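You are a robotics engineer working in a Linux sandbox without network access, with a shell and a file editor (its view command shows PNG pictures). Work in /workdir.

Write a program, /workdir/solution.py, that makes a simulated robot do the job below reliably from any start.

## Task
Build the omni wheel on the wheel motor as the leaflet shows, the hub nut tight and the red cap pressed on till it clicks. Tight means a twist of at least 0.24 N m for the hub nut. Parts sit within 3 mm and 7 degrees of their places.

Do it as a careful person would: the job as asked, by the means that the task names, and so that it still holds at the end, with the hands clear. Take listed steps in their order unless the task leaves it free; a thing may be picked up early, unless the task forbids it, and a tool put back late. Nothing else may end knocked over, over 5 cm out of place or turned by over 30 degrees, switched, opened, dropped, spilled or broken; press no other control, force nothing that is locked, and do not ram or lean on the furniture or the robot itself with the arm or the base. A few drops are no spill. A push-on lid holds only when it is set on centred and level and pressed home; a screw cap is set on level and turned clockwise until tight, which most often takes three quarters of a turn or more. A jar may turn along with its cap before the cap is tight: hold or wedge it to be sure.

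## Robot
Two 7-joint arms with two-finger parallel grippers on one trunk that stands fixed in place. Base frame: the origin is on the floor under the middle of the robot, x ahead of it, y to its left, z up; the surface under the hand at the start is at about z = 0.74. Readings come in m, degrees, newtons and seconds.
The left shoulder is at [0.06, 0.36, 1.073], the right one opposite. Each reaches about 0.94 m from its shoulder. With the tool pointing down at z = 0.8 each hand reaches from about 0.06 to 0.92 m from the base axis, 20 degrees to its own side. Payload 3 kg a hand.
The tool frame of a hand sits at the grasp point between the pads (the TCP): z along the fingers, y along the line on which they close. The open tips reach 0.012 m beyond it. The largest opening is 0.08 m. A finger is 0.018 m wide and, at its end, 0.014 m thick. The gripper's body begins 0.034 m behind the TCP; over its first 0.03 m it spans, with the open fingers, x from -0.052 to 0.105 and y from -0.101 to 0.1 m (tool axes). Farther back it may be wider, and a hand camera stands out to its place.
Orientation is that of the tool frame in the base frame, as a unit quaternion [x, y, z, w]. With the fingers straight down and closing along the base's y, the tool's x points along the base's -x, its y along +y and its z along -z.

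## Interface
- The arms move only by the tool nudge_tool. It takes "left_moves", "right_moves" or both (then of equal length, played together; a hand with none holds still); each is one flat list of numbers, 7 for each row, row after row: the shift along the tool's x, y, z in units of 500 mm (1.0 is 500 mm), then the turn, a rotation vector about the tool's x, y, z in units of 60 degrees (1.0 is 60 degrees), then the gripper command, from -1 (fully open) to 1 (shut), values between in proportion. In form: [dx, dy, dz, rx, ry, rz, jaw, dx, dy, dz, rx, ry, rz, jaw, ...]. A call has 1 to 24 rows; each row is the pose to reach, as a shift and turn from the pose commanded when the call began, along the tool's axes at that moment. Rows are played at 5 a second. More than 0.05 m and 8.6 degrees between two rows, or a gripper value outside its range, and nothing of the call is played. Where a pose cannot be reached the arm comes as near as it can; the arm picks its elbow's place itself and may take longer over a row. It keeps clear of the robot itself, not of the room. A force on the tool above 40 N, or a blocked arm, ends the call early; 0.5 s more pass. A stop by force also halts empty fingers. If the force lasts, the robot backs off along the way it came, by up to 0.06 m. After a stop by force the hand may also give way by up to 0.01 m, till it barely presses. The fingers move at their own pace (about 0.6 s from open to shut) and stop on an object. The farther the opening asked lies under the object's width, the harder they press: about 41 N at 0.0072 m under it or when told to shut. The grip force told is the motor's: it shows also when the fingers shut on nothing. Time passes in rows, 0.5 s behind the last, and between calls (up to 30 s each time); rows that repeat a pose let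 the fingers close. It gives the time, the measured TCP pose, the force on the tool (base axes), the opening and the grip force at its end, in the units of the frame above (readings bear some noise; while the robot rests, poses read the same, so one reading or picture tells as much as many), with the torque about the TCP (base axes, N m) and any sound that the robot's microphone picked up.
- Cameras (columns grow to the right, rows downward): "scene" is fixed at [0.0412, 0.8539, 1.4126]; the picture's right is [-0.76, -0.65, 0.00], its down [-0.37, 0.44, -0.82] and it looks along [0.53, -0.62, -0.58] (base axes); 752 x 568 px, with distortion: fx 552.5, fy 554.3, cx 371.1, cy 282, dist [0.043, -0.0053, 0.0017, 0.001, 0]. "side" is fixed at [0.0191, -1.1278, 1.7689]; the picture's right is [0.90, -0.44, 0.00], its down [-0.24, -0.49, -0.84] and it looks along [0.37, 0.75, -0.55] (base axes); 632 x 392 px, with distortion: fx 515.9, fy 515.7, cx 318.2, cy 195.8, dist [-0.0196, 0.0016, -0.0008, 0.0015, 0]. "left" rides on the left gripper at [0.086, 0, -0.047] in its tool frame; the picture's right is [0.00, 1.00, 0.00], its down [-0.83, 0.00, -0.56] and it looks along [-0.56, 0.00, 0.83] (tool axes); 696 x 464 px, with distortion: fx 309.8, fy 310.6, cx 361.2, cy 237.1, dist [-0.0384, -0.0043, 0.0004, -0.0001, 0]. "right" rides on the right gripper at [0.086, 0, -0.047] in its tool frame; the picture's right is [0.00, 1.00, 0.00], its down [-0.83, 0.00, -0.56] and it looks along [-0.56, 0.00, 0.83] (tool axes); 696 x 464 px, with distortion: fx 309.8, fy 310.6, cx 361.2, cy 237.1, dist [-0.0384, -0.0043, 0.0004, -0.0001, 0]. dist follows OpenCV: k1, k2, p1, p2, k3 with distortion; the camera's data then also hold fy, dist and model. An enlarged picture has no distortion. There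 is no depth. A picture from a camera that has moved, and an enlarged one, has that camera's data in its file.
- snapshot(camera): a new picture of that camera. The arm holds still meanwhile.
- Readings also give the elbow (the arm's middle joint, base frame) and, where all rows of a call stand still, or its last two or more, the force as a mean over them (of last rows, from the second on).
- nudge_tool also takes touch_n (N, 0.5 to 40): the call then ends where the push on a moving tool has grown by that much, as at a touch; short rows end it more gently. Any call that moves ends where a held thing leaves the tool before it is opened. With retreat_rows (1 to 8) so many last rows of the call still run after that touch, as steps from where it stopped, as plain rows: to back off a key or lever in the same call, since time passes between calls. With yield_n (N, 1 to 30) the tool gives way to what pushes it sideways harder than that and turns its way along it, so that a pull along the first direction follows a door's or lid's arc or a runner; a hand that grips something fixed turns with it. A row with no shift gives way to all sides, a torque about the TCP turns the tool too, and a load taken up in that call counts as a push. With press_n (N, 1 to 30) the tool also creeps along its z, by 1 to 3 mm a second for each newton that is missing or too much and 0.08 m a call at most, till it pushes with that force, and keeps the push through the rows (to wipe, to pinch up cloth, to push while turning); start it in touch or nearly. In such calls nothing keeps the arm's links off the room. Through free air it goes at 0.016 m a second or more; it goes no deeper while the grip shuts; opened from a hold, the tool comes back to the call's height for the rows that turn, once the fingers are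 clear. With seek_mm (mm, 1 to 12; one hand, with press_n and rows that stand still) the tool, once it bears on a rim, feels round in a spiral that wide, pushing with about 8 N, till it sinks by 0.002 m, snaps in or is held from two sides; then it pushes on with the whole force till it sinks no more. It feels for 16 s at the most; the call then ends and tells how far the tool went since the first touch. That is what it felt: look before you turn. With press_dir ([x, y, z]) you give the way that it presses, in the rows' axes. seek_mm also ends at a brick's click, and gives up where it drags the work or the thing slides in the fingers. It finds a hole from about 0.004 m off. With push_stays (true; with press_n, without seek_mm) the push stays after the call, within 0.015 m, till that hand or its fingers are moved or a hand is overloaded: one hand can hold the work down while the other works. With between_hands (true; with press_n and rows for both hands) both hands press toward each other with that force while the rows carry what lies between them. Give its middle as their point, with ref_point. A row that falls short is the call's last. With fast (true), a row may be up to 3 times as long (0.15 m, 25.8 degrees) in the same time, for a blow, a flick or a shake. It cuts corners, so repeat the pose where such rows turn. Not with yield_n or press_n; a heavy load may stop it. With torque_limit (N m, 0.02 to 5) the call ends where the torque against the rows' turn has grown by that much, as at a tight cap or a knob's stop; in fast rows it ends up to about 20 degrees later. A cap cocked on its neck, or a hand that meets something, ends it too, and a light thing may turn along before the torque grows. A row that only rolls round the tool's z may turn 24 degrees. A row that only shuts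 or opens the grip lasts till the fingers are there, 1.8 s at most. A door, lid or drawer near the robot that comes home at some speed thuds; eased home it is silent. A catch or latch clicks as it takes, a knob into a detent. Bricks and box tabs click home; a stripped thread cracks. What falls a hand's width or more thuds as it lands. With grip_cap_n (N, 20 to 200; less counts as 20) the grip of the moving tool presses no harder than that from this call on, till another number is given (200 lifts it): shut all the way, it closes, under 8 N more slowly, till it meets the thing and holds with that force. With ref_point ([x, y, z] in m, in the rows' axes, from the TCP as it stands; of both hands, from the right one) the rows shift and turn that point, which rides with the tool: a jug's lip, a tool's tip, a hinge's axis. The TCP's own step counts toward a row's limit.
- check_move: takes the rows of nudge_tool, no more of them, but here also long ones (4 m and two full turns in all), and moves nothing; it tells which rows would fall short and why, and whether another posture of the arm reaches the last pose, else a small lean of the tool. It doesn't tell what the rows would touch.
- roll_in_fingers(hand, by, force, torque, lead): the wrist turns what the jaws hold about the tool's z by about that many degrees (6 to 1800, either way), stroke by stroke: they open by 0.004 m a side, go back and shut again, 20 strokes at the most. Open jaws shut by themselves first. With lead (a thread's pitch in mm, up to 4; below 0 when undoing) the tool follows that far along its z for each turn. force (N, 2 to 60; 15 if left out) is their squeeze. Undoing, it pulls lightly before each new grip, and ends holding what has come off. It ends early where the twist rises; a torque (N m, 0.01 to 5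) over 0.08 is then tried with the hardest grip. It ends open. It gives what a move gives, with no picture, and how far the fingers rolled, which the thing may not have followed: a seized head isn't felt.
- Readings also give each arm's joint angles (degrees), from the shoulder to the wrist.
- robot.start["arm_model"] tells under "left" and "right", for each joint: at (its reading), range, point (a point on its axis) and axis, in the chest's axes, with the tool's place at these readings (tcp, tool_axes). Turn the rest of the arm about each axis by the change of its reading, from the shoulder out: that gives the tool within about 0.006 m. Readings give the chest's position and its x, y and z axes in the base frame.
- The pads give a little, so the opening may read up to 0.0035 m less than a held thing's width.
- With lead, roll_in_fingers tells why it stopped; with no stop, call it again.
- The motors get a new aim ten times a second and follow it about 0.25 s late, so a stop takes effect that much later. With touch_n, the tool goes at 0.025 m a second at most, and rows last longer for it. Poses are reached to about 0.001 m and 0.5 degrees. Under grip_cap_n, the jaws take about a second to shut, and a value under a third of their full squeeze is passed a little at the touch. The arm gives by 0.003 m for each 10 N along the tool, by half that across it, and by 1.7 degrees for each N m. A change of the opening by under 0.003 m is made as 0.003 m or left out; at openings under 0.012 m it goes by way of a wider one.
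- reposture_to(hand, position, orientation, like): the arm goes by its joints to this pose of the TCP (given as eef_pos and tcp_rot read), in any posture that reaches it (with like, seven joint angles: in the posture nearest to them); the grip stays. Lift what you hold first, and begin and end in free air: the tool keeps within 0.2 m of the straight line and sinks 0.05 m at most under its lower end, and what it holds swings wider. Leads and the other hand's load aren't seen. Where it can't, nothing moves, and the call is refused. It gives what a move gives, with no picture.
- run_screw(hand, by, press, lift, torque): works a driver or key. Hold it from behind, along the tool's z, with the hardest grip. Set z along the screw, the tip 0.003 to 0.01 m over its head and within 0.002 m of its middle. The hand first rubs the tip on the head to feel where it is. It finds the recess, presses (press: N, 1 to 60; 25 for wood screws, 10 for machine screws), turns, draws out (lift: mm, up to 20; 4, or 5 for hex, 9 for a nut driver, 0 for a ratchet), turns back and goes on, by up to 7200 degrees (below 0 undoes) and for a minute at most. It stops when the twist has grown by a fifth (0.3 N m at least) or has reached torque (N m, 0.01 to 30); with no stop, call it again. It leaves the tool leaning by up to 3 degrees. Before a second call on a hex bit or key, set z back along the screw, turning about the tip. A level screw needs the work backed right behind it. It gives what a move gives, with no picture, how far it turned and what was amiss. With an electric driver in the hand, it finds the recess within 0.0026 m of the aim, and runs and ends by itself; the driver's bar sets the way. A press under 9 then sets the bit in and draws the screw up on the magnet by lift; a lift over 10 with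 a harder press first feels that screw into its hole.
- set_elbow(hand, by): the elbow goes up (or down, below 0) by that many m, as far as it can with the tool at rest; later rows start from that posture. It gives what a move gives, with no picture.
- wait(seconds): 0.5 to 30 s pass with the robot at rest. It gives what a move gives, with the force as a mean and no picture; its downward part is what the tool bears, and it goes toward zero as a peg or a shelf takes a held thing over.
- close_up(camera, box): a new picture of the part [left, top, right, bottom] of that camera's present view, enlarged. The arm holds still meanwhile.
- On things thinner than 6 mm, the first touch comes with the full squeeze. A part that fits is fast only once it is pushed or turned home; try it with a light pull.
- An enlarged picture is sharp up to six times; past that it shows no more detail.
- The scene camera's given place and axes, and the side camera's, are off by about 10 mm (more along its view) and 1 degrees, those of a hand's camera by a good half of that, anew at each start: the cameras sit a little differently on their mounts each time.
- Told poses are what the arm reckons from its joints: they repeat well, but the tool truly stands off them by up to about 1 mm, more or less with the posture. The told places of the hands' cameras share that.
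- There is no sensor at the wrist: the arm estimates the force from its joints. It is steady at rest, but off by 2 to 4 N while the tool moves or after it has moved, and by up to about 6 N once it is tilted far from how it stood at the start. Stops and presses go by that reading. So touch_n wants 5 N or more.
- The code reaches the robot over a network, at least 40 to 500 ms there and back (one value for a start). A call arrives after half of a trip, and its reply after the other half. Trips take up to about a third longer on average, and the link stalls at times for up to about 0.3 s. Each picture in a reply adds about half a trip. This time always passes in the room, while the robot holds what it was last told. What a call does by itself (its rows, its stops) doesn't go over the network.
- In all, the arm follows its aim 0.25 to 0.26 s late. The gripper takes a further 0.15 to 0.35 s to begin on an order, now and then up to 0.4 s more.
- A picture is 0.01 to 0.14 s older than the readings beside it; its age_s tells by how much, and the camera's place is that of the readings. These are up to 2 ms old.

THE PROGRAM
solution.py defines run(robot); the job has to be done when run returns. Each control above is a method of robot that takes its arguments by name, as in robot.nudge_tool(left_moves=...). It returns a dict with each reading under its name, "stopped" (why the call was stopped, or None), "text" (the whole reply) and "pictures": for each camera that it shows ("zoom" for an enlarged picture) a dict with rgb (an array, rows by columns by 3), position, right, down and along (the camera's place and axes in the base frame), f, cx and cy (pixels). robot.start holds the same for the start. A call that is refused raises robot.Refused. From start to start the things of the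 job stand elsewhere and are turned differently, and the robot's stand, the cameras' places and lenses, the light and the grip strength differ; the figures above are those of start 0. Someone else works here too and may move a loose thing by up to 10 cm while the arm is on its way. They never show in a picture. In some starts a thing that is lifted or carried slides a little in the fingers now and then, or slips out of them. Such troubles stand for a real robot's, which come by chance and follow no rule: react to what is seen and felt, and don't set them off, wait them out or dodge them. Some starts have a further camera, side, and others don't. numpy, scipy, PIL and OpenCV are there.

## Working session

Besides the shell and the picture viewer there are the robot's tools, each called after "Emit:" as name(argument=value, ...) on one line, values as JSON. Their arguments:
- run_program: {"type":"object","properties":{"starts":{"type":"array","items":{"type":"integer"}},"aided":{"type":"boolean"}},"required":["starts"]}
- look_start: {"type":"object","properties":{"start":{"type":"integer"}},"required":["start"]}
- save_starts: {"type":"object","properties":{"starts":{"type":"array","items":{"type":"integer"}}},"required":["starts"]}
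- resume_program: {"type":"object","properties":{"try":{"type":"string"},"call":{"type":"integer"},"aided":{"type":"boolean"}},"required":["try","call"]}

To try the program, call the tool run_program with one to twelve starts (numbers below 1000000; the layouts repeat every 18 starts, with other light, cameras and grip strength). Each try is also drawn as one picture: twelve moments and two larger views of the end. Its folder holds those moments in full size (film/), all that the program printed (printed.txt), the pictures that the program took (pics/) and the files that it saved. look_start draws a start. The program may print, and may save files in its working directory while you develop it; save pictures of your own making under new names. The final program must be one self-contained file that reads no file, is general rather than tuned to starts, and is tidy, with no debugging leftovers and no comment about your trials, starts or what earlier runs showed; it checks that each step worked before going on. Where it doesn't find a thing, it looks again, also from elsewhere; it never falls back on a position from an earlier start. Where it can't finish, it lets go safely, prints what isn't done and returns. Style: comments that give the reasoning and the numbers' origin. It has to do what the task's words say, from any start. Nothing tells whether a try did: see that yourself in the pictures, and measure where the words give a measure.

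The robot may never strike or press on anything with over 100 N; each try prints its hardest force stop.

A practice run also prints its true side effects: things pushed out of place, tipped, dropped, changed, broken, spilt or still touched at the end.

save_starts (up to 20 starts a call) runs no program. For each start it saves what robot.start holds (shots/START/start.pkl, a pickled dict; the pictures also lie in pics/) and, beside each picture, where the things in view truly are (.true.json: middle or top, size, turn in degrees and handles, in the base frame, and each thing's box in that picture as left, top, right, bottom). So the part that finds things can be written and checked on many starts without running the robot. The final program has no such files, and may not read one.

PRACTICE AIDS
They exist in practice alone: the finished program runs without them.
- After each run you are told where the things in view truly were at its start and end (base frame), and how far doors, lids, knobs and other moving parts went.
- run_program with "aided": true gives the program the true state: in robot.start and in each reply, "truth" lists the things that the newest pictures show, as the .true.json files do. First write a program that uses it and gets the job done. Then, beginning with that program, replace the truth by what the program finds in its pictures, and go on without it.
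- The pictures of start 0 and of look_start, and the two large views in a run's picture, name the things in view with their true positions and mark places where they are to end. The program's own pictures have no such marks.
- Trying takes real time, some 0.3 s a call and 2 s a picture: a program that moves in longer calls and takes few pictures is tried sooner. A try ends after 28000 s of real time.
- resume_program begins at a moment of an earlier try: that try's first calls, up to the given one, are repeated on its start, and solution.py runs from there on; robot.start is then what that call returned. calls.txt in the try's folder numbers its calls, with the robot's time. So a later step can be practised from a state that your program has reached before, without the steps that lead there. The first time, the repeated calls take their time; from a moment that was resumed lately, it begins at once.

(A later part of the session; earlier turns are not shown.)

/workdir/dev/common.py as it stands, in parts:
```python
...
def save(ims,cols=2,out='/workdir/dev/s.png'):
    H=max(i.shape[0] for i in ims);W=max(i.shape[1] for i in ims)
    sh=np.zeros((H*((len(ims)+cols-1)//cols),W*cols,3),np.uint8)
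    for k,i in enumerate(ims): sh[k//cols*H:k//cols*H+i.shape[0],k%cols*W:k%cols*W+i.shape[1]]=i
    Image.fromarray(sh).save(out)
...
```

```bash
cd /workdir && sed -n 1016,1036p solution.py; sed -n 1225,1312p solution.py; sed -n 1737,2055p solution.py
```

```text
    def picture(self, points=None):
        """A picture from this hand: the whole view, or the part round the points, enlarged."""
        if points is None:
            picture = self.robot.snapshot(camera=self.side)["pictures"][self.side]
        else:
            lens, size = self.lens, self.picture_size
            local = carry(inv(self.tool @ self.mount), points)
            flat = (local[:, :2] / local[:, 2:].clip(0.01)).clip(-1.5, 1.5)
            flat *= 1 + lens["dist"][0] * (flat ** 2).sum(1, keepdims=True)
            pixels = (flat * lens["f"] + [lens["cx"], lens["cy"]]).clip(0, size)
            half = size * np.clip((np.ptp(pixels, axis=0) / size).max(), 1 / 6, 0.98) / 2  # sharp up to six times
            middle = ((pixels.min(0) + pixels.max(0)) / 2).clip(half, size - half)
            box = [int(edge) for edge in (*(middle - half), *(middle + half))]
            picture = self.robot.close_up(camera=self.side, box=box)["pictures"]["zoom"]
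        view = View(picture)
        # The picture tells the hand's axes with one more digit than the readings do.
        self.tool = pose((view.camera @ inv(CAMERA_MOUNT))[:3, :3], self.tool[:3, 3])
        view.camera = self.tool @ self.mount
        view.blinds = [(finger_solids(self.opening), self.tool)]
        return view

    def overview(self, arm):
        """The hand camera's whole view, and its hues against the bench top's."""
        view = arm.picture()
        hues = hue_picture(view)
        if arm not in self.hues:
            self.hues[arm] = bench_hue(view, self.z)
        return view, hues - self.hues[arm]

    def spot(self, arm, kind, view, hues, spread=ON_BENCH):
        """Enlarge the likeliest patches till the thing's edges fit one. Gives the thing or None."""
        shape = filled(kind)
        view.blinds, own = view.blinds + self.blinds(), view.blinds
        guesses = candidates(kind, view, hues, self.z)
        view.blinds = own
        for merit, rough in guesses[:3]:
            if merit < 0.6 * guesses[0][0] or merit < (0.15 if kind in PLATE_HEIGHT else 0.4):
                break
            if view.sees(carry(rough, shape.cloud), self.blinds()).mean() < 0.8:
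                continue
            zoom = arm.picture(span(shape, rough, 0.015))
            T, support = pin_down(kind, shape, rough, zoom, 0.025, spread, self.blinds())
            if support > FOUND:
                thing = Thing(kind, T)
                self.things.append(thing)
                if kind in CONTENTS:
                    view.tone = tone_picture(CONTENTS[kind][0], view, hues)
                    self.count_contents(thing, view, zoom)
                return thing
        return None

    def count_contents(self, holder, view, zoom):
        """By edges and by tone, as an empty rack's rails look much like a roller's ends."""
        kind, places = CONTENTS[holder.kind]
        for place in places:
            T, support = fit(SHAPES[kind], holder.pose @ place, [zoom], leeway([0.5] * 3, [1] * 3), self.blinds(), MM)
            if support * view.tone_at(carry(T, SHAPES[kind].core)).mean() > 0.3:
                self.things.append(Thing(kind, holder.pose @ place, holder))

    def survey(self, kinds, about=None):
        """Look for these things, first round a point and then all over the bench. Gives those not found."""
        kinds = list(kinds)
        points = [self.motor.at + (x, y, 0) for x in (0, 0.15, -0.2) for y in (-0.2, 0.25, 0)]
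        if about is not None:
            points = [np.r_[about[:2], self.z]] + sorted(points, key=lambda point: np.linalg.norm(point - about))
        for point in points:
            arm = self.look_at(point, 0.45) if kinds else None
            if arm:
                view, hues = self.overview(arm)
                kinds = [kind for kind in kinds if not self.spot(arm, kind, view, hues)]
        return kinds

    def locate(self, kind, about, sockets):
        """Look for a part that fell near a point, then farther and farther off. Gives its pose or None.

        `sockets` are the poses that it would have in the holes and notches that it may have dropped into."""
        hunches = [T for T in sockets if np.linalg.norm(T[:2, 3] - about[:2]) < 0.025]
        about, eyes = np.r_[about[:2], self.z], []
        others = [np.array([x, y, self.z]) for x in (0.42, 0.72) for y in np.arange(-0.45, 0.7, 0.25)]
        for point in [about] * 3 + sorted(others, key=lambda point: np.linalg.norm(point - about)):
            arm = self.look_at(point, 0.36,
                               dislike=lambda new: 2 * any(np.linalg.norm(new - eye) < 0.16 for eye in eyes))
            if not arm:
                continue
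            eyes.append((arm.tool @ arm.mount)[:3, 3])
            for _, T, zoom in self.first_looks(arm, kind, point, hunches if point is about else ())[:2]:
                T = self.second_look(kind, T, zoom)
                if T is not None and (any(alike(kind, T, socket) for socket in sockets) or self.can_rest(kind, T)):
                    return T
        return None

    def first_looks(self, arm, kind, point, hunches):
        """Enlarge what might be the part. Gives (merit, pose, picture) of the fair matches, the best first."""
        view, hues = self.overview(arm)
        view, looks = self.unexplained(view), []
        view.tone = tone_picture(kind, view, hues)
        for rough in chain(hunches, self.sightings(kind, point, view)):
            self.enlarged.append(rough[:3, 3])
            zoom = self.enlarge(arm, kind, rough)
            T, support = self.examine(kind, rough, [zoom])
            tone = view.tone_at(carry(T, SHAPES[kind].core)).mean()
            ray = unit(T[:3, 3] - zoom.eye)  # along it, the rough pose is as good as the fit
            looks.append((support * min(tone / 0.6, 1), shift(*ray * (ray @ (rough - T)[:3, 3]) / 2) @ T, zoom))
            if looks[-1][0] > 0.7:
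                break
        return sorted((look for look in looks if look[0] > 0.3), key=lambda look: -look[0])

    def second_look(self, kind, T, first):
        """A picture from another side gives the depth and sorts out chance likenesses. Gives the pose or None."""
class Builder:
    def __init__(self, robot):
        self.robot = robot
        self.bench = Bench(robot)
        self.plan = None     # the one that is being carried out
        self.astray = None   # the kind of a part that has fallen and isn't found yet
        self.askew = None    # a plate on the motor that doesn't seem to lie level
        self.last_seen = {}  # where to look first for each kind
        self.tight = False   # the nut

    def get_ready(self):
        self.bench.get_bearings()
        self.bench.survey(KIT)

    # ---- where things go

    def built(self, kind):
        return [thing for thing in self.bench.on(self.bench.motor) if thing.kind == kind]

    def top_plate(self):
        return next((thing for kind in reversed(PLATE_HEIGHT) for thing in self.built(kind)), None)

    def stacked(self, kind):
        """The pose of a plate, the spacer or the nut in the finished wheel."""
        heights = {**PLATE_HEIGHT, **RING_HEIGHT}
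        below = sum(list(heights.values())[:list(heights).index(kind)])
        return raised(self.bench.motor.pose, (FLANGE_TOP + below) * MM)

    def seats(self, kind):
        """The free places for the next part of this kind."""
        motor, plate = self.bench.motor.pose, self.top_plate()
        if kind == "dowel":
            seats = [motor @ shift(side * DOWEL_RADIUS_ON_HUB * MM, 0, (FLANGE_TOP - DOWEL_DEPTH + DOWEL_HALF) * MM)
                     for side in (-1, 1)]
        elif kind == "roller":
            seats = [plate.pose @ turn("z", FIRST_SPOKE[plate.kind] + 30 + gap)
                     @ shift(ROLLER_CIRCLE * MM, 0, (PLATE_HEIGHT[plate.kind] - NOTCH_DEPTH) * MM)
                     @ turn("z", 90) @ LYING for gap in range(0, 360, 60)]
        elif kind in PLATE_HEIGHT and plate:
            seats = [raised(plate.pose, PLATE_HEIGHT[plate.kind] * MM)]
        elif kind == "cap":
            seats = [raised(motor, (SHAFT_TOP - CAP_DEPTH) * MM)]
        else:
            seats = [raised(self.stacked(kind), NUT_RUN * MM * (kind == "nut"))]
        return vacant(seats, self.built(kind))

    # ---- finding parts again

    def lose(self, thing, near):
        self.bench.forget(thing)
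        self.last_seen[thing.kind] = near

    def look_for(self, kind):
        """Find a part that isn't where it was. It may also have dropped into a seat, or back into its holder."""
        bench = self.bench
        places = [(T, bench.motor) for T in self.seats(kind)]
        for holder in bench.loose(HOLDERS.get(kind)):
            sockets = [holder.pose @ T for T in CONTENTS[holder.kind][1]]
            places += [(T, holder) for T in vacant(sockets, bench.on(holder))]
        near = self.last_seen.get(kind, places[-1][1].at)
        T = bench.locate(kind, near, [T for T, _ in places])
        if T is not None:
            bench.things.append(Thing(kind, *next((place for place in places if alike(kind, T, place[0])), (T, None))))
        elif kind not in FOOTPRINTS or bench.survey([kind], near):
            raise GiveUp(f"a {kind} is nowhere to be seen")
        self.astray = None

    def parts_for(self, kind):
        """The parts to choose from. One that lies astray goes first, as it may be in the others' way."""
        bench, holder = self.bench, HOLDERS.get(kind)
        if holder and not bench.loose(holder):
            bench.survey([holder], self.last_seen.get(holder))
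        if not bench.loose(kind):
            self.look_for(kind)
        return [part for part in bench.loose(kind) if not part.holder] or bench.loose(kind)

    # ---- picking up

    def confirm(self, arm, part):
        """Measure the part from just above it. False if it isn't there any more."""
        bench, holder = self.bench, part.holder
        arm.rest()
        view = arm.picture(span(part.shape, part.pose, 0.035 if holder else 0.012))
        if holder:  # it has more edges than the part, and tells better where that is
            T, support = bench.refit(holder, view)
            if support < FOUND:
                return False
            bench.move(holder, T)
            play = leeway([0.2, 0.2, 1] if part.kind == "roller" else [0.3, 0.3, 0.1], [0.5] * 3, part.pose)
            T, support = fit(part.shape, part.pose, [view], play, bench.blinds(part), MM)
        else:
            T, support = search(part.shape, [part.pose], disc_of_shifts(8 * MM, MM), MM, [view],
                                leeway([3, 3, 2], [0.1, 0.1, 3]), bench.blinds(part), keep=2)
        if support > 0.36:  # black rollers in a row hide much of each other's outline
            part.pose = T
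        return support > 0.36

    def pick_up(self, plan):
        bench, arm, part, grip = self.bench, plan.arm, plan.part, plan.grip
        self.plan = plan
        bench.travel(arm, backed_off(part.pose @ plan.pick, 0.04), grip.opening)
        try:
            if not self.confirm(arm, part):
                raise Trouble(f"the {part.kind} isn't where it was")
            target = part.pose @ plan.pick
            for gap in (0.025, 0.012, 0):
                arm.home_in(backed_off(target, gap), touch_n=TOUCH)
                if apart(arm.tool, backed_off(target, gap))[0] > 4 * MM:
                    raise Trouble(f"the fingers don't get down to the {part.kind}")
            arm.set_jaw(0, grip_cap_n=SQUEEZE)
            self.check_grip()
        except Trouble:
            bench.failed_grips.append(part.pose @ plan.pick)
            self.lose(part.holder or part, part.at)
            raise
        hold = inv(arm.tool) @ part.pose @ plan.pick @ inv(grip.tool)
        # The fingers centre and square the part; only the shifts along the pads and the pitch stay.
        arm.load, arm.hold = part, nudged(inv(grip.tool), step_between(inv(grip.tool), hold) * [1, 0, 1, 0, 1, 0])
        bench.things.remove(part)
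        bench.enlarged.clear()
        arm.go(raised(arm.aim, 0.03), step=0.01)

    def check_grip(self):
        opening, grip = self.plan.arm.opening, self.plan.grip
        if not -grip.slack < opening - grip.width < 2 * MM:
            raise Trouble(f"the fingers are {opening / MM:.0f} mm apart, which doesn't fit the {self.plan.part.kind}")

    # ---- setting down

    def measure_hold(self, arm):
        """See how the part sits in the fingers; it may have slid or tipped on the way."""
        part, expected, blinds = arm.load, arm.tool @ arm.hold, self.bench.blinds()
        view = arm.picture(span(part.shape, expected, 0.01))
        spread = leeway([1, 0.2, 1], [0.5, 2, 0.5], arm.tool)
        T, support = fit(part.shape, expected, [view], spread, blinds)
        pads = arm.tool @ shift(z=6 * MM)
        pitches = [0] if part.kind == "roller" else range(-15, 16, 3)
        tipped = [pads @ turn("y", pitch) @ inv(pads) @ expected for pitch in pitches]
        along_pads = disc_of_shifts(8 * MM, MM, arm.tool[:3, [0, 2]].T)
        slid, better = search(part.shape, tipped, along_pads, MM, [view], spread, blinds)
        if better > support + 0.08:
            T, support = slid, better
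        if support < FOUND:
            raise Trouble(f"the {part.kind} doesn't sit in the fingers as it should")
        arm.hold = inv(arm.tool) @ T

    def measure_wheel(self, arm):
        """Fit the top plate, or the motor, in a new picture. Gives the change of its pose.

        The held part is measured by the same camera from the same place, so the camera's errors cancel."""
        bench = self.bench
        base = self.top_plate() or bench.motor
        view = arm.picture(span(base.shape, base.pose, 0.003))
        if arm.load:
            view.blinds.append((arm.load.shape, arm.tool @ arm.hold))
        T, support = search(base.shape, [levelled(base.pose) @ turn("z", yaw) for yaw in (-2, 0, 2)],
                            disc_of_shifts(4.5 * MM, 1.5 * MM), 2 * MM, [view], leeway([2, 2, 1.5], [0.1, 0.1, 1.5]),
                            bench.blinds(base), keep=2)
        if support < FOUND:
            self.askew = self.top_plate()
            raise Trouble(f"the {base.kind} doesn't look as it should")
        change = T @ inv(base.pose)
        bench.move(bench.motor, shift(*(T[:3, 3] - base.at)) @ bench.motor.pose)
        base.pose = T
        return change

    def lower_in(self, target, entry):
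        """Come down to the target, feeling round where the part catches. Gives the height that is left."""
        arm, kind = self.plan.arm, self.plan.part.kind
        for gap in (0.011, 0.003):
            arm.home_in(raised(target, entry + gap))
        # A roller isn't pushed past its seat: on the rim it would lever the light plate up before a touch is felt.
        past = 0 if kind == "roller" else 4 * MM
        height = arm.feel_down(target, past)
        caught = np.inf
        while GONE_IN[kind] * MM < height < caught - 2 * MM:
            caught = height
            arm.aim = arm.tool
            if kind in PLATE_HEIGHT and height < 9 * MM:
                # The star's heads have caught on the rollers' ends, where they have only a degree of play.
                hub = shift(*self.bench.motor.at)
                rocking = 2 * np.sin(np.linspace(0, 4 * np.pi, ROWS_A_CALL))
                arm.press_down(5, [hub @ turn("z", angle) @ inv(hub) @ arm.aim for angle in rocking])
            else:
                arm.press_down(8, [arm.aim] * 2, seek_mm=3)
            height = arm.feel_down(target, past)
        self.check_grip()
        return height

    def set_in(self):
        bench, arm, part, goal = self.bench, self.plan.arm, self.plan.part, self.plan.goal
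        # How far above its seat the part first has to fit: over the shaft's tip, a hole's or a notch's mouth.
        entry = {"dowel": DOWEL_DEPTH * MM, "roller": (NOTCH_DEPTH + 2) * MM}.get(
            part.kind, bench.motor.at[2] + SHAFT_TOP * MM - goal[2, 3])
        bench.travel(arm, raised(goal @ inv(arm.hold), entry + 0.022))
        for _ in range(3):
            arm.rest()
            self.check_grip()
            self.measure_hold(arm)
            goal = self.measure_wheel(arm) @ goal
            target = goal @ inv(arm.hold)
            if bench.clearance(HAND_BODY, target, bench.cloud()) < MM:
                raise Trouble(f"the {part.kind} has slid too far in the fingers")
            arm.heard = ""
            height = self.lower_in(target, entry)
            if height < GONE_IN[part.kind] * MM:
                break
            arm.go(raised(arm.aim, max(entry - height, 0) + 0.022), step=0.01)
        else:
            raise Trouble(f"the {part.kind} stops {height / MM:.0f} mm above its seat")
        if part.kind == "cap":
            self.click_cap(arm)
        self.let_go(goal, bench.motor)
        self.check_seated(arm, part)

    def click_cap(self, arm):
        if "snap" not in arm.heard:
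            arm.press_down(27, [arm.aim] * 10)  # push fits want up to 24 N
        if "snap" not in arm.heard:
            raise Trouble("the cap didn't click")

    def check_seated(self, arm, part):
        arm.rest()
        view = arm.picture(span(part.shape, part.pose, 0.012))
        spread, blinds = leeway([1, 1, 1.5], [2, 2, 2]), self.bench.blinds(part)
        T, support = fit(part.shape, part.pose, [view], spread, blinds)
        if support < FOUND and part.kind in PLATE_HEIGHT:  # turned a little, it rests on the rollers' ends
            T, support = search(part.shape, [part.pose @ turn("z", yaw) for yaw in range(-4, 5)],
                                np.outer(range(10), MM * UP), MM, [view], spread, blinds)
        if support < FOUND:
            self.lose(part, part.at)
            self.astray = part.kind
            raise Trouble(f"the {part.kind} isn't seen in its seat")
        if not alike(part.kind, T, part.pose):
            part.pose, part.holder = T, None
            raise Trouble(f"the {part.kind} hasn't gone home")

    def set_down(self, goal, holder=None):
        arm = self.plan.arm
        self.bench.travel(arm, raised(goal @ inv(arm.hold), 0.03))
        arm.feel_down(goal @ inv(arm.hold))
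        self.let_go(goal, holder)

    def let_go(self, T, holder):
        arm, part = self.plan.arm, self.plan.part
        arm.set_jaw(max(self.plan.grip.width, arm.opening) + 5 * MM)
        arm.load, part.pose, part.holder = None, T, holder
        self.bench.things.append(part)
        arm.go(backed_off(arm.aim, 0.04), step=0.015)

    # ---- the steps

    def shift_aside(self, part):
        """Put the part on a free spot from where a hand can bring it to its seat."""
        bench, kind = self.bench, part.kind
        spots = bench.free_spots(part)
        there = [Thing(kind, shift(*spot) @ turn("z", yaw) @ rest) for spot in spots
                 for rest, period in rests(kind)[:1 if kind == "dowel" else None]
                 for yaw in range(0, max(period, 1), 45)]
        onward = {plan.part: None for plan in options(bench, there, self.seats(kind))} if there else {}
        plan = first_in_reach(bench, options(bench, [part], [thing.pose for thing in onward], grips_for(kind)))
        if plan:
            self.pick_up(plan)
            self.set_down(plan.goal)
        elif part.holder:
            raise Trouble(f"no hand can get at the {kind}")
        else:
            self.fish_out(part, spots)

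    def fish_out(self, part, spots):
        """Take a stray part anyhow, set it down in the open, and see how it lies there."""
        bench, kind = self.bench, part.kind
        foot = np.r_[part.at[:2], carry(part.pose, part.shape.cloud)[:, 2].min()]
        goals = [shift(*(spot - foot)) @ part.pose for spot in spots if kind not in PLATE_HEIGHT]
        plan = first_in_reach(bench, options(bench, [part], goals, rough_grips(part), [np.eye(4)]))
        if not plan:
            self.lose(part, self.last_seen.get(kind, part.at))  # it may have been seen wrongly
            raise Trouble(f"no hand can get at the {kind}")
        self.pick_up(plan)
        self.set_down(plan.goal)
        self.lose(part, part.at)
        self.look_for(kind)

    def clear_round_motor(self):
        """Small parts that the finished wheel would shut in have to go aside while there is room."""
        bench = self.bench
        for kind in RING_HEIGHT:
            part = self.parts_for(kind)[0]
            if np.linalg.norm(part.at - bench.motor.at) < 0.2:
                bench.things.append(Thing("wheel", bench.motor.pose))
                later = options(bench, [part], self.seats(kind))
                bench.things.pop()
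                if not later or later[0].cost > 3:
                    self.shift_aside(part)

    def put_on(self, kind):
        for _ in range(3):
            parts = self.parts_for(kind)
            if not parts:  # it was found in its seat
                return
            plan = first_in_reach(self.bench, options(self.bench, parts, self.seats(kind)))
            if plan:
                self.pick_up(plan)
                self.set_in()
                return
            self.shift_aside(parts[0])
        raise Trouble(f"no hand can bring the {kind} to its seat")

    def nut_height(self, arm, nut):
        """How far the nut is above the spacer."""
        seat = self.stacked("nut")
        view = arm.picture(ball(seat[:3, 3] + 0.012 * UP, 0.03))
        T, support = search(nut.shape, [raised(seat, z * MM) for z in range(-2, 20)], disc_of_shifts(MM, MM), MM,
                            [view], leeway([0.3, 0.3, 2], [1, 1, 0.1]), self.bench.blinds(nut))
        if support < FOUND:
            raise Trouble("the nut isn't seen on the shaft")
        nut.pose = raised(seat, T[2, 3] - seat[2, 3])
        return T[2, 3] - seat[2, 3]
```

```bash
cd /workdir && show(){ echo "== $1"; sed -n "$2,$3p" runs/038_start$1/calls.txt | awk '{printf "%s:%s(%s) ",$1,$4,$2}'; echo; }; show 78 376 425; show 79 36 80; show 79 404 440; show 80 36 75; show 80 442 472; show 82 389 425; show 83 36 76; show 85 419 445; show 86 431 470; show 81 36 63; show 89 250 275;  show 89 350 376; for s in 78 79 80 82 83 85; do ls runs/038_start$s/pics | grep -v zoom | grep png | tr '\n' ' '; echo; done
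```

```text
== 78
376:close_up(524.7) 377:check_move(525.1) 378:check_move(525.3) 379:nudge_tool(528.0) 380:wait(529.2) 381:close_up(529.4) 382:nudge_tool(530.9) 383:nudge_tool(532.2) 384:nudge_tool(533.4) 385:nudge_tool(535.4) 386:nudge_tool(536.9) 387:check_move(537.1) 388:nudge_tool(540.7) 389:wait(541.8) 390:wait(543.1) 391:nudge_tool(547.8) 392:reposture_to(549.5) 393:check_move(549.7) 394:nudge_tool(553.1) 395:snapshot(553.3) 396:close_up(562.9) 397:check_move(564.5) 398:nudge_tool(568.0) 399:close_up(568.2) 400:check_move(571.5) 401:nudge_tool(573.2) 402:snapshot(573.4) 403:check_move(575.0) 404:check_move(575.2) 405:nudge_tool(578.0) 406:wait(579.2) 407:close_up(579.4) 408:nudge_tool(580.9) 409:nudge_tool(582.2) 410:nudge_tool(583.5) 411:nudge_tool(585.0) 412:nudge_tool(586.4) 413:check_move(586.8) 414:nudge_tool(591.2) 415:nudge_tool(594.3) 416:nudge_tool(595.7) 417:nudge_tool(597.0) 418:check_move(597.2) 419:check_move(597.5) 420:nudge_tool(603.0) 421:nudge_tool(603.9) 422:wait(605.0) 423:close_up(605.2) 424:nudge_tool(606.7) 425:nudge_tool(608.1) 
== 79
36:check_move(61.9) 37:check_move(62.1) 38:nudge_tool(65.9) 39:wait(67.0) 40:close_up(67.2) 41:wait(68.6) 42:nudge_tool(69.7) 43:nudge_tool(70.9) 44:wait(72.1) 45:check_move(72.3) 46:nudge_tool(74.1) 47:snapshot(74.3) 48:close_up(76.3) 49:check_move(78.4) 50:nudge_tool(80.5) 51:close_up(80.6) 52:check_move(84.4) 53:nudge_tool(87.1) 54:snapshot(87.2) 55:nudge_tool(101.2) 56:reposture_to(103.0) 57:check_move(103.1) 58:check_move(103.3) 59:nudge_tool(108.4) 60:wait(109.5) 61:close_up(109.7) 62:nudge_tool(111.1) 63:nudge_tool(112.4) 64:nudge_tool(113.6) 65:nudge_tool(115.2) 66:nudge_tool(116.7) 67:check_move(117.0) 68:nudge_tool(122.4) 69:nudge_tool(123.7) 70:nudge_tool(126.8) 71:nudge_tool(128.0) 72:nudge_tool(129.2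) 73:check_move(130.2) 74:check_move(130.4) 75:nudge_tool(133.2) 76:wait(134.4) 77:close_up(134.5) 78:nudge_tool(136.0) 79:nudge_tool(137.2) 80:nudge_tool(138.3) 
== 79
404:close_up(579.6) 405:close_up(580.1) 406:nudge_tool(581.8) 407:nudge_tool(582.9) 408:nudge_tool(584.3) 409:nudge_tool(585.8) 410:nudge_tool(587.1) 411:wait(588.2) 412:close_up(588.4) 413:check_move(588.8) 414:nudge_tool(591.2) 415:snapshot(591.4) 416:nudge_tool(597.9) 417:check_move(598.0) 418:check_move(598.2) 419:nudge_tool(602.6) 420:wait(603.8) 421:close_up(604.0) 422:nudge_tool(606.4) 423:nudge_tool(607.6) 424:nudge_tool(608.8) 425:nudge_tool(610.7) 426:nudge_tool(612.2) 427:check_move(612.4) 428:nudge_tool(615.6) 429:nudge_tool(618.2) 430:nudge_tool(619.6) 431:nudge_tool(621.0) 432:nudge_tool(625.7) 433:check_move(625.8) 434:check_move(626.0) 435:nudge_tool(629.8) 436:wait(631.0) 437:close_up(631.1) 438:nudge_tool(632.5) 439:nudge_tool(633.8) 440:nudge_tool(634.9) 
== 80
36:check_move(61.0) 37:nudge_tool(64.2) 38:wait(65.2) 39:close_up(65.3) 40:nudge_tool(67.5) 41:nudge_tool(68.7) 42:nudge_tool(69.9) 43:nudge_tool(71.3) 44:nudge_tool(72.7) 45:check_move(72.9) 46:nudge_tool(77.9) 47:nudge_tool(80.6) 48:nudge_tool(82.0) 49:nudge_tool(83.2) 50:check_move(84.0) 51:nudge_tool(86.6) 52:snapshot(86.6) 53:check_move(94.9) 54:check_move(95.0) 55:nudge_tool(98.1) 56:wait(99.2) 57:close_up(99.4) 58:nudge_tool(100.6) 59:nudge_tool(101.9) 60:nudge_tool(103.0) 61:nudge_tool(104.4) 62:nudge_tool(105.7) 63:check_move(105.9) 64:nudge_tool(109.8) 65:nudge_tool(112.8) 66:nudge_tool(114.2) 67:nudge_tool(115.4) 68:nudge_tool(119.7) 69:check_move(119.8) 70:check_move(119.9) 71:nudge_tool(123.0) 72:wait(124.2) 73:close_up(124.3) 74:nudge_tool(125.5) 75:nudge_tool(127.4) 
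== 80
442:close_up(592.9) 443:close_up(593.7) 444:nudge_tool(595.0) 445:nudge_tool(596.0) 446:nudge_tool(600.2) 447:nudge_tool(601.6) 448:nudge_tool(602.8) 449:wait(603.9) 450:close_up(604.0) 451:check_move(604.5) 452:nudge_tool(606.9) 453:snapshot(607.0) 454:wait(615.6) 455:nudge_tool(616.6) 456:nudge_tool(617.8) 457:wait(618.9) 458:nudge_tool(623.1) 459:check_move(623.2) 460:nudge_tool(626.1) 461:snapshot(626.2) 462:close_up(632.2) 463:check_move(633.4) 464:nudge_tool(636.9) 465:close_up(636.9) 466:check_move(641.0) 467:check_move(641.1) 468:nudge_tool(642.6) 469:wait(643.7) 470:close_up(643.8) 471:nudge_tool(645.1) 472:nudge_tool(646.3) 
== 82
389:close_up(671.1) 390:nudge_tool(673.1) 391:nudge_tool(674.4) 392:nudge_tool(676.0) 393:nudge_tool(677.8) 394:nudge_tool(679.4) 395:wait(680.7) 396:close_up(681.1) 397:nudge_tool(687.0) 398:reposture_to(690.0) 399:check_move(690.4) 400:nudge_tool(694.7) 401:snapshot(695.1) 402:nudge_tool(702.7) 403:check_move(703.1) 404:check_move(703.6) 405:nudge_tool(707.5) 406:wait(708.9) 407:close_up(709.3) 408:nudge_tool(711.2) 409:nudge_tool(712.8) 410:nudge_tool(714.3) 411:nudge_tool(716.5) 412:nudge_tool(718.2) 413:check_move(718.7) 414:nudge_tool(722.0) 415:nudge_tool(724.9) 416:nudge_tool(726.5) 417:nudge_tool(728.1) 418:nudge_tool(732.7) 419:check_move(733.1) 420:check_move(733.5) 421:nudge_tool(737.7) 422:wait(739.1) 423:close_up(739.5) 424:nudge_tool(741.3) 425:nudge_tool(743.0) 
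== 83
36:check_move(65.3) 37:check_move(65.6) 38:nudge_tool(69.2) 39:wait(70.4) 40:close_up(70.5) 41:nudge_tool(72.1) 42:nudge_tool(73.3) 43:nudge_tool(74.6) 44:nudge_tool(76.6) 45:nudge_tool(78.1) 46:check_move(78.4) 47:nudge_tool(83.8) 48:nudge_tool(84.8) 49:nudge_tool(87.0) 50:nudge_tool(88.5) 51:nudge_tool(89.8) 52:check_move(92.0) 53:nudge_tool(94.5) 54:snapshot(94.6) 55:check_move(105.9) 56:check_move(106.1) 57:nudge_tool(108.6) 58:wait(109.7) 59:close_up(109.9) 60:nudge_tool(111.3) 61:nudge_tool(112.6) 62:nudge_tool(113.8) 63:nudge_tool(115.2) 64:nudge_tool(116.7) 65:check_move(117.0) 66:nudge_tool(121.2) 67:nudge_tool(124.2) 68:nudge_tool(125.7) 69:nudge_tool(127.0) 70:check_move(128.0) 71:check_move(128.2) 72:nudge_tool(131.4) 73:wait(132.6) 74:close_up(132.7) 75:nudge_tool(134.3) 76:nudge_tool(135.6) 
== 85
419:close_up(528.0) 420:nudge_tool(534.0) 421:check_move(534.0) 422:check_move(534.2) 423:nudge_tool(538.0) 424:wait(539.0) 425:close_up(539.1) 426:wait(540.3) 427:wait(541.4) 428:nudge_tool(542.3) 429:nudge_tool(543.5) 430:check_move(543.6) 431:nudge_tool(545.3) 432:snapshot(545.4) 433:close_up(548.1) 434:check_move(549.3) 435:nudge_tool(551.3) 436:close_up(551.3) 437:check_move(554.5) 438:check_move(554.6) 439:nudge_tool(556.8) 440:wait(557.8) 441:close_up(557.9) 442:nudge_tool(559.3) 443:nudge_tool(560.5) 444:nudge_tool(561.6) 445:nudge_tool(563.0) 
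== 86
431:close_up(672.3) 432:close_up(673.6) 433:nudge_tool(675.3) 434:nudge_tool(676.4) 435:nudge_tool(680.7) 436:nudge_tool(682.2) 437:nudge_tool(683.6) 438:wait(684.9) 439:close_up(685.2) 440:wait(686.8) 441:nudge_tool(688.0) 442:nudge_tool(689.4) 443:wait(690.6) 444:check_move(691.3) 445:check_move(691.5) 446:nudge_tool(692.6) 447:wait(693.9) 448:close_up(694.1) 449:nudge_tool(696.2) 450:nudge_tool(697.5) 451:nudge_tool(698.9) 452:nudge_tool(700.2) 453:nudge_tool(701.8) 454:check_move(702.1) 455:nudge_tool(703.6) 456:wait(704.9) 457:close_up(705.2) 458:close_up(706.8) 459:nudge_tool(708.7) 460:nudge_tool(709.8) 461:nudge_tool(714.4) 462:nudge_tool(715.9) 463:nudge_tool(717.2) 464:wait(718.5) 465:close_up(718.7) 466:check_move(721.6) 467:check_move(721.9) 468:nudge_tool(725.3) 469:wait(726.5) 470:close_up(726.8) 
== 81
36:nudge_tool(76.4) 37:wait(78.0) 38:close_up(78.6) 39:nudge_tool(80.8) 40:nudge_tool(82.6) 41:nudge_tool(84.2) 42:nudge_tool(86.0) 43:nudge_tool(87.9) 44:check_move(88.6) 45:nudge_tool(94.5) 46:nudge_tool(95.8) 47:wait(97.3) 48:close_up(97.9) 49:wait(99.9) 50:nudge_tool(101.8) 51:check_move(102.5) 52:nudge_tool(108.4) 53:nudge_tool(112.2) 54:nudge_tool(114.0) 55:nudge_tool(115.8) 56:wait(117.4) 57:check_move(119.1) 58:check_move(119.7) 59:nudge_tool(121.3) 60:wait(123.0) 61:close_up(123.5) 62:nudge_tool(125.6) 63:nudge_tool(127.3) 
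== 89
250:close_up(317.6) 251:close_up(319.0) 252:nudge_tool(320.3) 253:nudge_tool(321.3) 254:nudge_tool(325.3) 255:nudge_tool(330.7) 256:nudge_tool(331.5) 257:nudge_tool(332.6) 258:nudge_tool(335.0) 259:wait(336.2) 260:close_up(336.3) 261:close_up(338.4) 262:nudge_tool(339.5) 263:nudge_tool(340.5) 264:nudge_tool(345.6) 265:nudge_tool(346.8) 266:nudge_tool(348.0) 267:wait(349.1) 268:close_up(349.4) 269:check_move(349.9) 270:check_move(350.0) 271:nudge_tool(352.2) 272:wait(353.3) 273:close_up(353.4) 274:nudge_tool(354.9) 275:nudge_tool(356.1) 
== 89
350:close_up(450.4) 351:close_up(450.8) 352:nudge_tool(452.2) 353:nudge_tool(453.2) 354:nudge_tool(454.6) 355:nudge_tool(456.0) 356:nudge_tool(457.2) 357:wait(458.3) 358:close_up(458.4) 359:nudge_tool(461.7) 360:reposture_to(463.7) 361:check_move(463.8) 362:check_move(463.9) 363:nudge_tool(467.3) 364:wait(468.4) 365:close_up(468.4) 366:nudge_tool(469.9) 367:nudge_tool(471.2) 368:nudge_tool(472.4) 369:nudge_tool(473.8) 370:nudge_tool(475.2) 371:check_move(475.3) 372:nudge_tool(479.5) 373:wait(480.6) 374:close_up(480.7) 375:close_up(481.1) 376:nudge_tool(482.6) 
000_left.png 000_right.png 000_scene.png 000_side.png 004_left.png 024_right.png 036_left.png 441_left.png 449_left.png 
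000_left.png 000_right.png 000_scene.png 000_side.png 004_left.png 024_right.png 038_left.png 043_left.png 058_left.png 067_left.png 460_left.png 
000_left.png 000_right.png 000_scene.png 000_side.png 004_left.png 024_right.png 036_left.png 042_left.png 065_left.png 499_left.png 508_right.png 
000_left.png 000_right.png 000_scene.png 000_side.png 005_left.png 024_right.png 037_left.png 044_left.png 448_left.png 
000_left.png 000_right.png 000_scene.png 000_side.png 004_left.png 024_right.png 037_left.png 043_left.png 067_left.png 
000_left.png 000_right.png 000_scene.png 000_side.png 004_left.png 022_right.png 036_left.png 477_right.png 
```

```bash
cd /workdir && sed -n 2056,2208p solution.py; sed -n 938,1004p solution.py; python3 - <<'E'
import glob
for d in sorted(glob.glob('runs/038_*')):
    c=[l.split() for l in open(d+'/calls.txt')]
    print(d,[c[i][0] for i in range(len(c)-1) if c[i][3]=='wait' and c[i+1][3]!='close_up'], 'rolls',[x[0] for x in c if x[3].startswith('roll')])
E
```

```text
    def tighten(self):
        bench, nut = self.bench, self.built("nut")[0]
        plan = first_in_reach(bench, [plan for plan in options(bench, [nut], [nut.pose]) if plan.grip.cost == 0])
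        if not plan:
            raise Trouble("no hand can get over the nut")
        arm, upright = plan.arm, inv(self.stacked("nut")[:3, :3]) @ nut.pose[:3, :3]
        pick = pose(upright) @ plan.pick
        bench.travel(arm, raised(nut.pose @ plan.pick, 0.03), plan.grip.opening)
        arm.rest()
        self.measure_wheel(arm)
        height = self.nut_height(arm, nut)
        for _ in range(8):
            arm.home_in(nut.pose @ pick)
            arm.roll(by=float(np.clip(360 * height / (LEAD * MM), 90, 1080)), force=25, torque=NUT_TWIST, lead=LEAD)
            height = self.nut_height(arm, nut)
            if height < 3 * MM:
                arm.home_in(nut.pose @ pick)
                self.tight = self.wring(arm)
            if self.tight:
                arm.go(raised(arm.aim, 0.04), step=0.015)
                return
        raise Trouble("the nut doesn't come tight")

    @staticmethod
    def wring(arm):
        """The twist reading may be 0.1 N m off, so turn on slowly. True if the nut holds and the fingers slip.

        They slip at about 0.015 N m for each newton of squeeze, which is 0.3 N m even at half the rated 41 N.
        Riding over the knurl pries them apart by 0.8 mm; on a nut that turns along they stay as they are."""
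        wide, openings = arm.jaw, []
        arm.set_jaw(0, grip_cap_n=30)  # no harder, to spare the thread
        for _ in range(12):
            arm.play([arm.aim @ turn("z", angle) for angle in (3.5, 7)])
            openings.append(arm.opening)
        arm.set_jaw(wide)
        return bool((openings - np.minimum.accumulate(openings)).max() > 0.5 * MM)

    def lacking(self):
        """The kinds of part that the wheel still lacks, in the leaflet's order."""
        return [kind for kind, count in LEAFLET if len(self.built(kind)) < count]

    def next_step(self):
        for kind in self.lacking()[:1]:
            if kind == "cap" and not self.tight:
                self.tighten()
            else:
                self.put_on(kind)

    # ---- mishaps

    def free_hands(self):
        """Put a held part back where it came from, and draw the fingers out of whatever they are in."""
        bench, plan = self.bench, self.plan
        for arm in bench.arms:
            arm.rest()
            arm.aim = arm.tool
            if arm.load and arm.opening > 3 * MM:
                arm.go(raised(arm.aim, 0.03), step=0.01)
                self.set_down(plan.part.pose @ plan.pick @ inv(plan.grip.tool), plan.part.holder)
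            elif arm.load:
                self.lose(arm.load, (arm.tool @ arm.hold)[:3, 3])
                self.astray, arm.load = arm.load.kind, None
            elif arm in bench.unparked:
                arm.set_jaw(min(arm.opening + 6 * MM * (arm.jaw == 0), WIDE_OPEN))
                arm.go(backed_off(arm.aim, 0.04), step=0.015)

    def check_open_rollers(self):
        """Till the next plate shuts them in, a falling part can knock rollers out of their notches."""
        plate = self.top_plate()
        rollers = [roller for roller in self.built("roller") if roller.at[2] > plate.at[2]]
        arm = self.bench.look_at(plate.at, 0.26) if rollers else None
        if arm:
            arm.rest()
            self.measure_wheel(arm)
            for roller in rollers:
                self.check_seated(arm, roller)

    def press_level(self, plate):
        """A knock on its rim may leave a plate jammed aslant. A push on its hub, between the dowels, cures that."""
        bench, plans = self.bench, []
        for arm, side, pitch in product(bench.arms, (-90, 90), (18, 30)):
            tool = tips_at(turn("z", side) @ shift(21 * MM, 0, PLATE_HEIGHT[plate.kind] * MM), pitch)
            target = plate.pose @ tool
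            cost = reach_costs(arm, [target])[0][0] + crowding(bench, target, 0, bench.cloud(plate))
            plans += [Plan(arm, plate, Grip(tool, 0, 0), tool, plate.pose, cost)] * bool(cost < np.inf)
        plan = first_in_reach(bench, sorted(plans, key=lambda plan: plan.cost))
        if plan:
            target = plate.pose @ plan.pick
            plan.arm.set_jaw(0)
            bench.travel(plan.arm, raised(target, 0.03))
            plan.arm.feel_down(target)
            plan.arm.go(raised(target, 0.05), step=0.015)

    def take_stock(self):
        self.free_hands()
        if self.askew:
            plate, self.askew = self.askew, None
            self.press_level(plate)
        if self.astray:
            fell_at = self.last_seen[self.astray]
            self.look_for(self.astray)
            if np.linalg.norm((fell_at - self.bench.motor.at)[:2]) < ROUND_WHEEL:
                self.check_open_rollers()

    def persist(self, step):
        for attempt in range(TRIES):
            try:
                if attempt:
                    self.take_stock()
                return step()
            except (Trouble, self.robot.Refused) as trouble:
                reason = trouble
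        raise GiveUp(reason)

    def build(self):
        self.persist(self.get_ready)
        self.persist(self.clear_round_motor)
        for _ in range(40):  # twenty parts and the nut's tightening, and about as many to do over
            if self.lacking():
                self.persist(self.next_step)

    def stand_clear(self):
        """A part that can't go back to its place is lowered where it is till it touches, and left there."""
        bench = self.bench
        if self.lacking():
            with suppress(Trouble, self.robot.Refused):
                self.free_hands()
        for arm in bench.unparked * 2:
            with suppress(Trouble, self.robot.Refused):
                if arm.load:
                    arm.feel_down(raised(arm.aim, bench.z - arm.aim[2, 3]))
                    self.let_go(arm.tool @ arm.hold, None)
                if arm in bench.unparked:
                    bench.park(arm)

    def undone(self):
        missing = {kind: count - len(self.built(kind)) for kind, count in LEAFLET}
        return ([f"{count} x {kind} not fitted" for kind, count in missing.items() if count > 0]
                + ["the nut is not tight"] * (not self.tight))


def run(robot):
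    builder = Builder(robot)
    try:
        builder.build()
    except GiveUp as reason:
        print(f"Giving up: {reason}.")
    finally:
        builder.stand_clear()
    if builder.undone():
        print("Not done:", "; ".join(builder.undone()))
    else:
        print("The wheel is built, the nut is tight and the cap has clicked.")
    def play(self, poses, jaws=None, **options):
        """Play rows, in as many calls as it takes. Gives why the robot stopped, or None."""
        jaws = [self.jaw] * len(poses) if jaws is None else jaws
        for first in range(0, len(poses), ROWS_A_CALL):
            rows = slice(first, first + ROWS_A_CALL)
            reply = self.robot.nudge_tool(**self.moves(poses[rows], jaws[rows]), **options)
            self.read(reply)
            self.aim, self.jaw = poses[rows][-1], jaws[rows][-1]
            distance, angle = apart(self.aim, self.tool)
            if reply["stopped"] or "press_n" in options or distance > 0.01 or angle > 3:
                self.aim = self.tool
                return reply["stopped"] or (None if "press_n" in options else "the arm fell short")
            if np.linalg.norm(self.force) < 6:  # in free air the readings correct the reckoned aim
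                self.aim = nudged(self.aim, (0.3 if distance < 1.5 * MM else 1) * step_between(self.aim, self.tool))
        return None

    def go(self, *route, jaw=None, step=ROW_SHIFT):
        """Through free air, from pose to pose."""
        self.jaw = self.jaw if jaw is None else jaw
        rows = []
        for A, B in zip([self.aim, *route], route):
            rows += rows[-1:] + self.rows_between(A, B, step)  # a corner's row comes twice, or it is cut
        stopped = self.play(rows)
        if stopped:
            raise Trouble(f"the {self.side} arm stopped on its way: {stopped}")

    def home_in(self, T, **options):
        """A short move that counts from where the hand is, so it makes up for the arm's lag."""
        self.aim = self.tool
        return self.play(self.rows_between(self.aim, T, 0.006), **options)

    def feel_down(self, T, past=4 * MM):
        """Down to T and a little past it, slowly at the end, till it touches. Gives the height over T."""
        self.aim, near = self.tool, raised(T, min(4 * MM, self.tool[2, 3] - T[2, 3]))
        rows = self.rows_between(self.aim, near, 5 * MM) + self.rows_between(near, raised(T, -past), 1.4 * MM)
        self.play(rows, touch_n=TOUCH)
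        return self.tool[2, 3] - T[2, 3]

    def press_down(self, force, rows, **options):
        """Press while the rows play, then take the load off again."""
        down = [float(number) for number in self.aim[:3, :3].T @ -UP]
        self.play(rows, press_n=force, press_dir=down, **options)
        self.play([raised(self.aim, GIVE * max(self.force[2], 0))])
        self.aim = self.tool

    def roll(self, **options):
        """Turn what is between the open fingers, stroke by stroke, and come back to where the hand was."""
        wrist = self.angles[6]
        self.read(self.robot.roll_in_fingers(hand=self.side, **options))
        self.aim = self.tool
        self.set_jaw(self.jaw)  # a stop by force leaves the fingers shut
        # The last joint covers more than a full turn, so only its own reading tells the way back.
        back = self.outward * np.degrees(self.angles[6] - wrist)
        self.play([self.aim @ turn("z", angle) for angle in np.linspace(0, back, int(abs(back) / ROW_TURN) + 2)])

    def straighten(self):
        """Go back to the plain posture where the upper arm has wandered round. Wants much free air.

        Twisted by over 30 degrees, the shoulder flips over as the arm reaches out, and nears its joints' ends."""
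        plain = self.postures([self.aim])[0][0]
        if np.degrees(abs(self.angles[2] - plain[2])) > 25:
            with suppress(self.robot.Refused):
                self.read(self.robot.reposture_to(
                    hand=self.side, position=self.aim[:3, 3].tolist(), like=np.degrees(plain).tolist(),
                    orientation=Rotation.from_matrix(self.aim[:3, :3]).as_quat().tolist()))
                self.aim = self.tool

runs/038_start78 ['389', '390'] rolls ['514', '519']
runs/038_start79 ['41', '44'] rolls ['533', '538']
runs/038_start80 ['454', '457'] rolls ['518', '523']
runs/038_start81 ['49', '56'] rolls ['502', '507']
runs/038_start82 [] rolls ['516', '521']
runs/038_start83 [] rolls ['507', '512']
runs/038_start84 [] rolls ['490', '495']
runs/038_start85 ['426', '427'] rolls ['492', '497']
runs/038_start86 ['440', '443'] rolls ['519', '524']
runs/038_start87 [] rolls ['487', '492']
runs/038_start88 [] rolls ['495', '500']
runs/038_start89 [] rolls ['481', '486']
```

```bash
cd /workdir && python3 - <<'E'
import glob
from PIL import Image, ImageDraw
def pic(s,call):
    d=f'runs/038_start{s}'
    c=[l.split() for l in open(d+'/calls.txt')]
    shots=[int(x[0]) for x in c if x[3] in('snapshot','close_up')]
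    files=[f for f in sorted(glob.glob(d+'/pics/*.png')) if '/000_' not in f]
    assert len(files)==len(shots),(s,len(files),len(shots))
    return files[shots.index(call)]
items=[(78,381),(78,395),(78,396),(79,40),(79,47),(79,48),(80,453),(80,461),(80,462),(81,38),(81,48),(81,61),(85,425),(85,432),(85,433),(86,439),(86,448),(86,465)]
W,H=480,320
for part,name in ((items[:9],'dev/s1.png'),(items[9:],'dev/s2.png')):
    im=Image.new('RGB',(3*W,3*H))
    for i,(s,c) in enumerate(part):
        p=Image.open(pic(s,c)).convert('RGB').resize((W,H))
        dr=ImageDraw.Draw(p); dr.rectangle((0,0,110,14),fill='black'); dr.text((2,1),f'start {s} call {c}',fill='yellow')
        im.paste(p,((i%3)*W,(i//3)*H))
    im.save(name)
E
```

```text
(no output)
```

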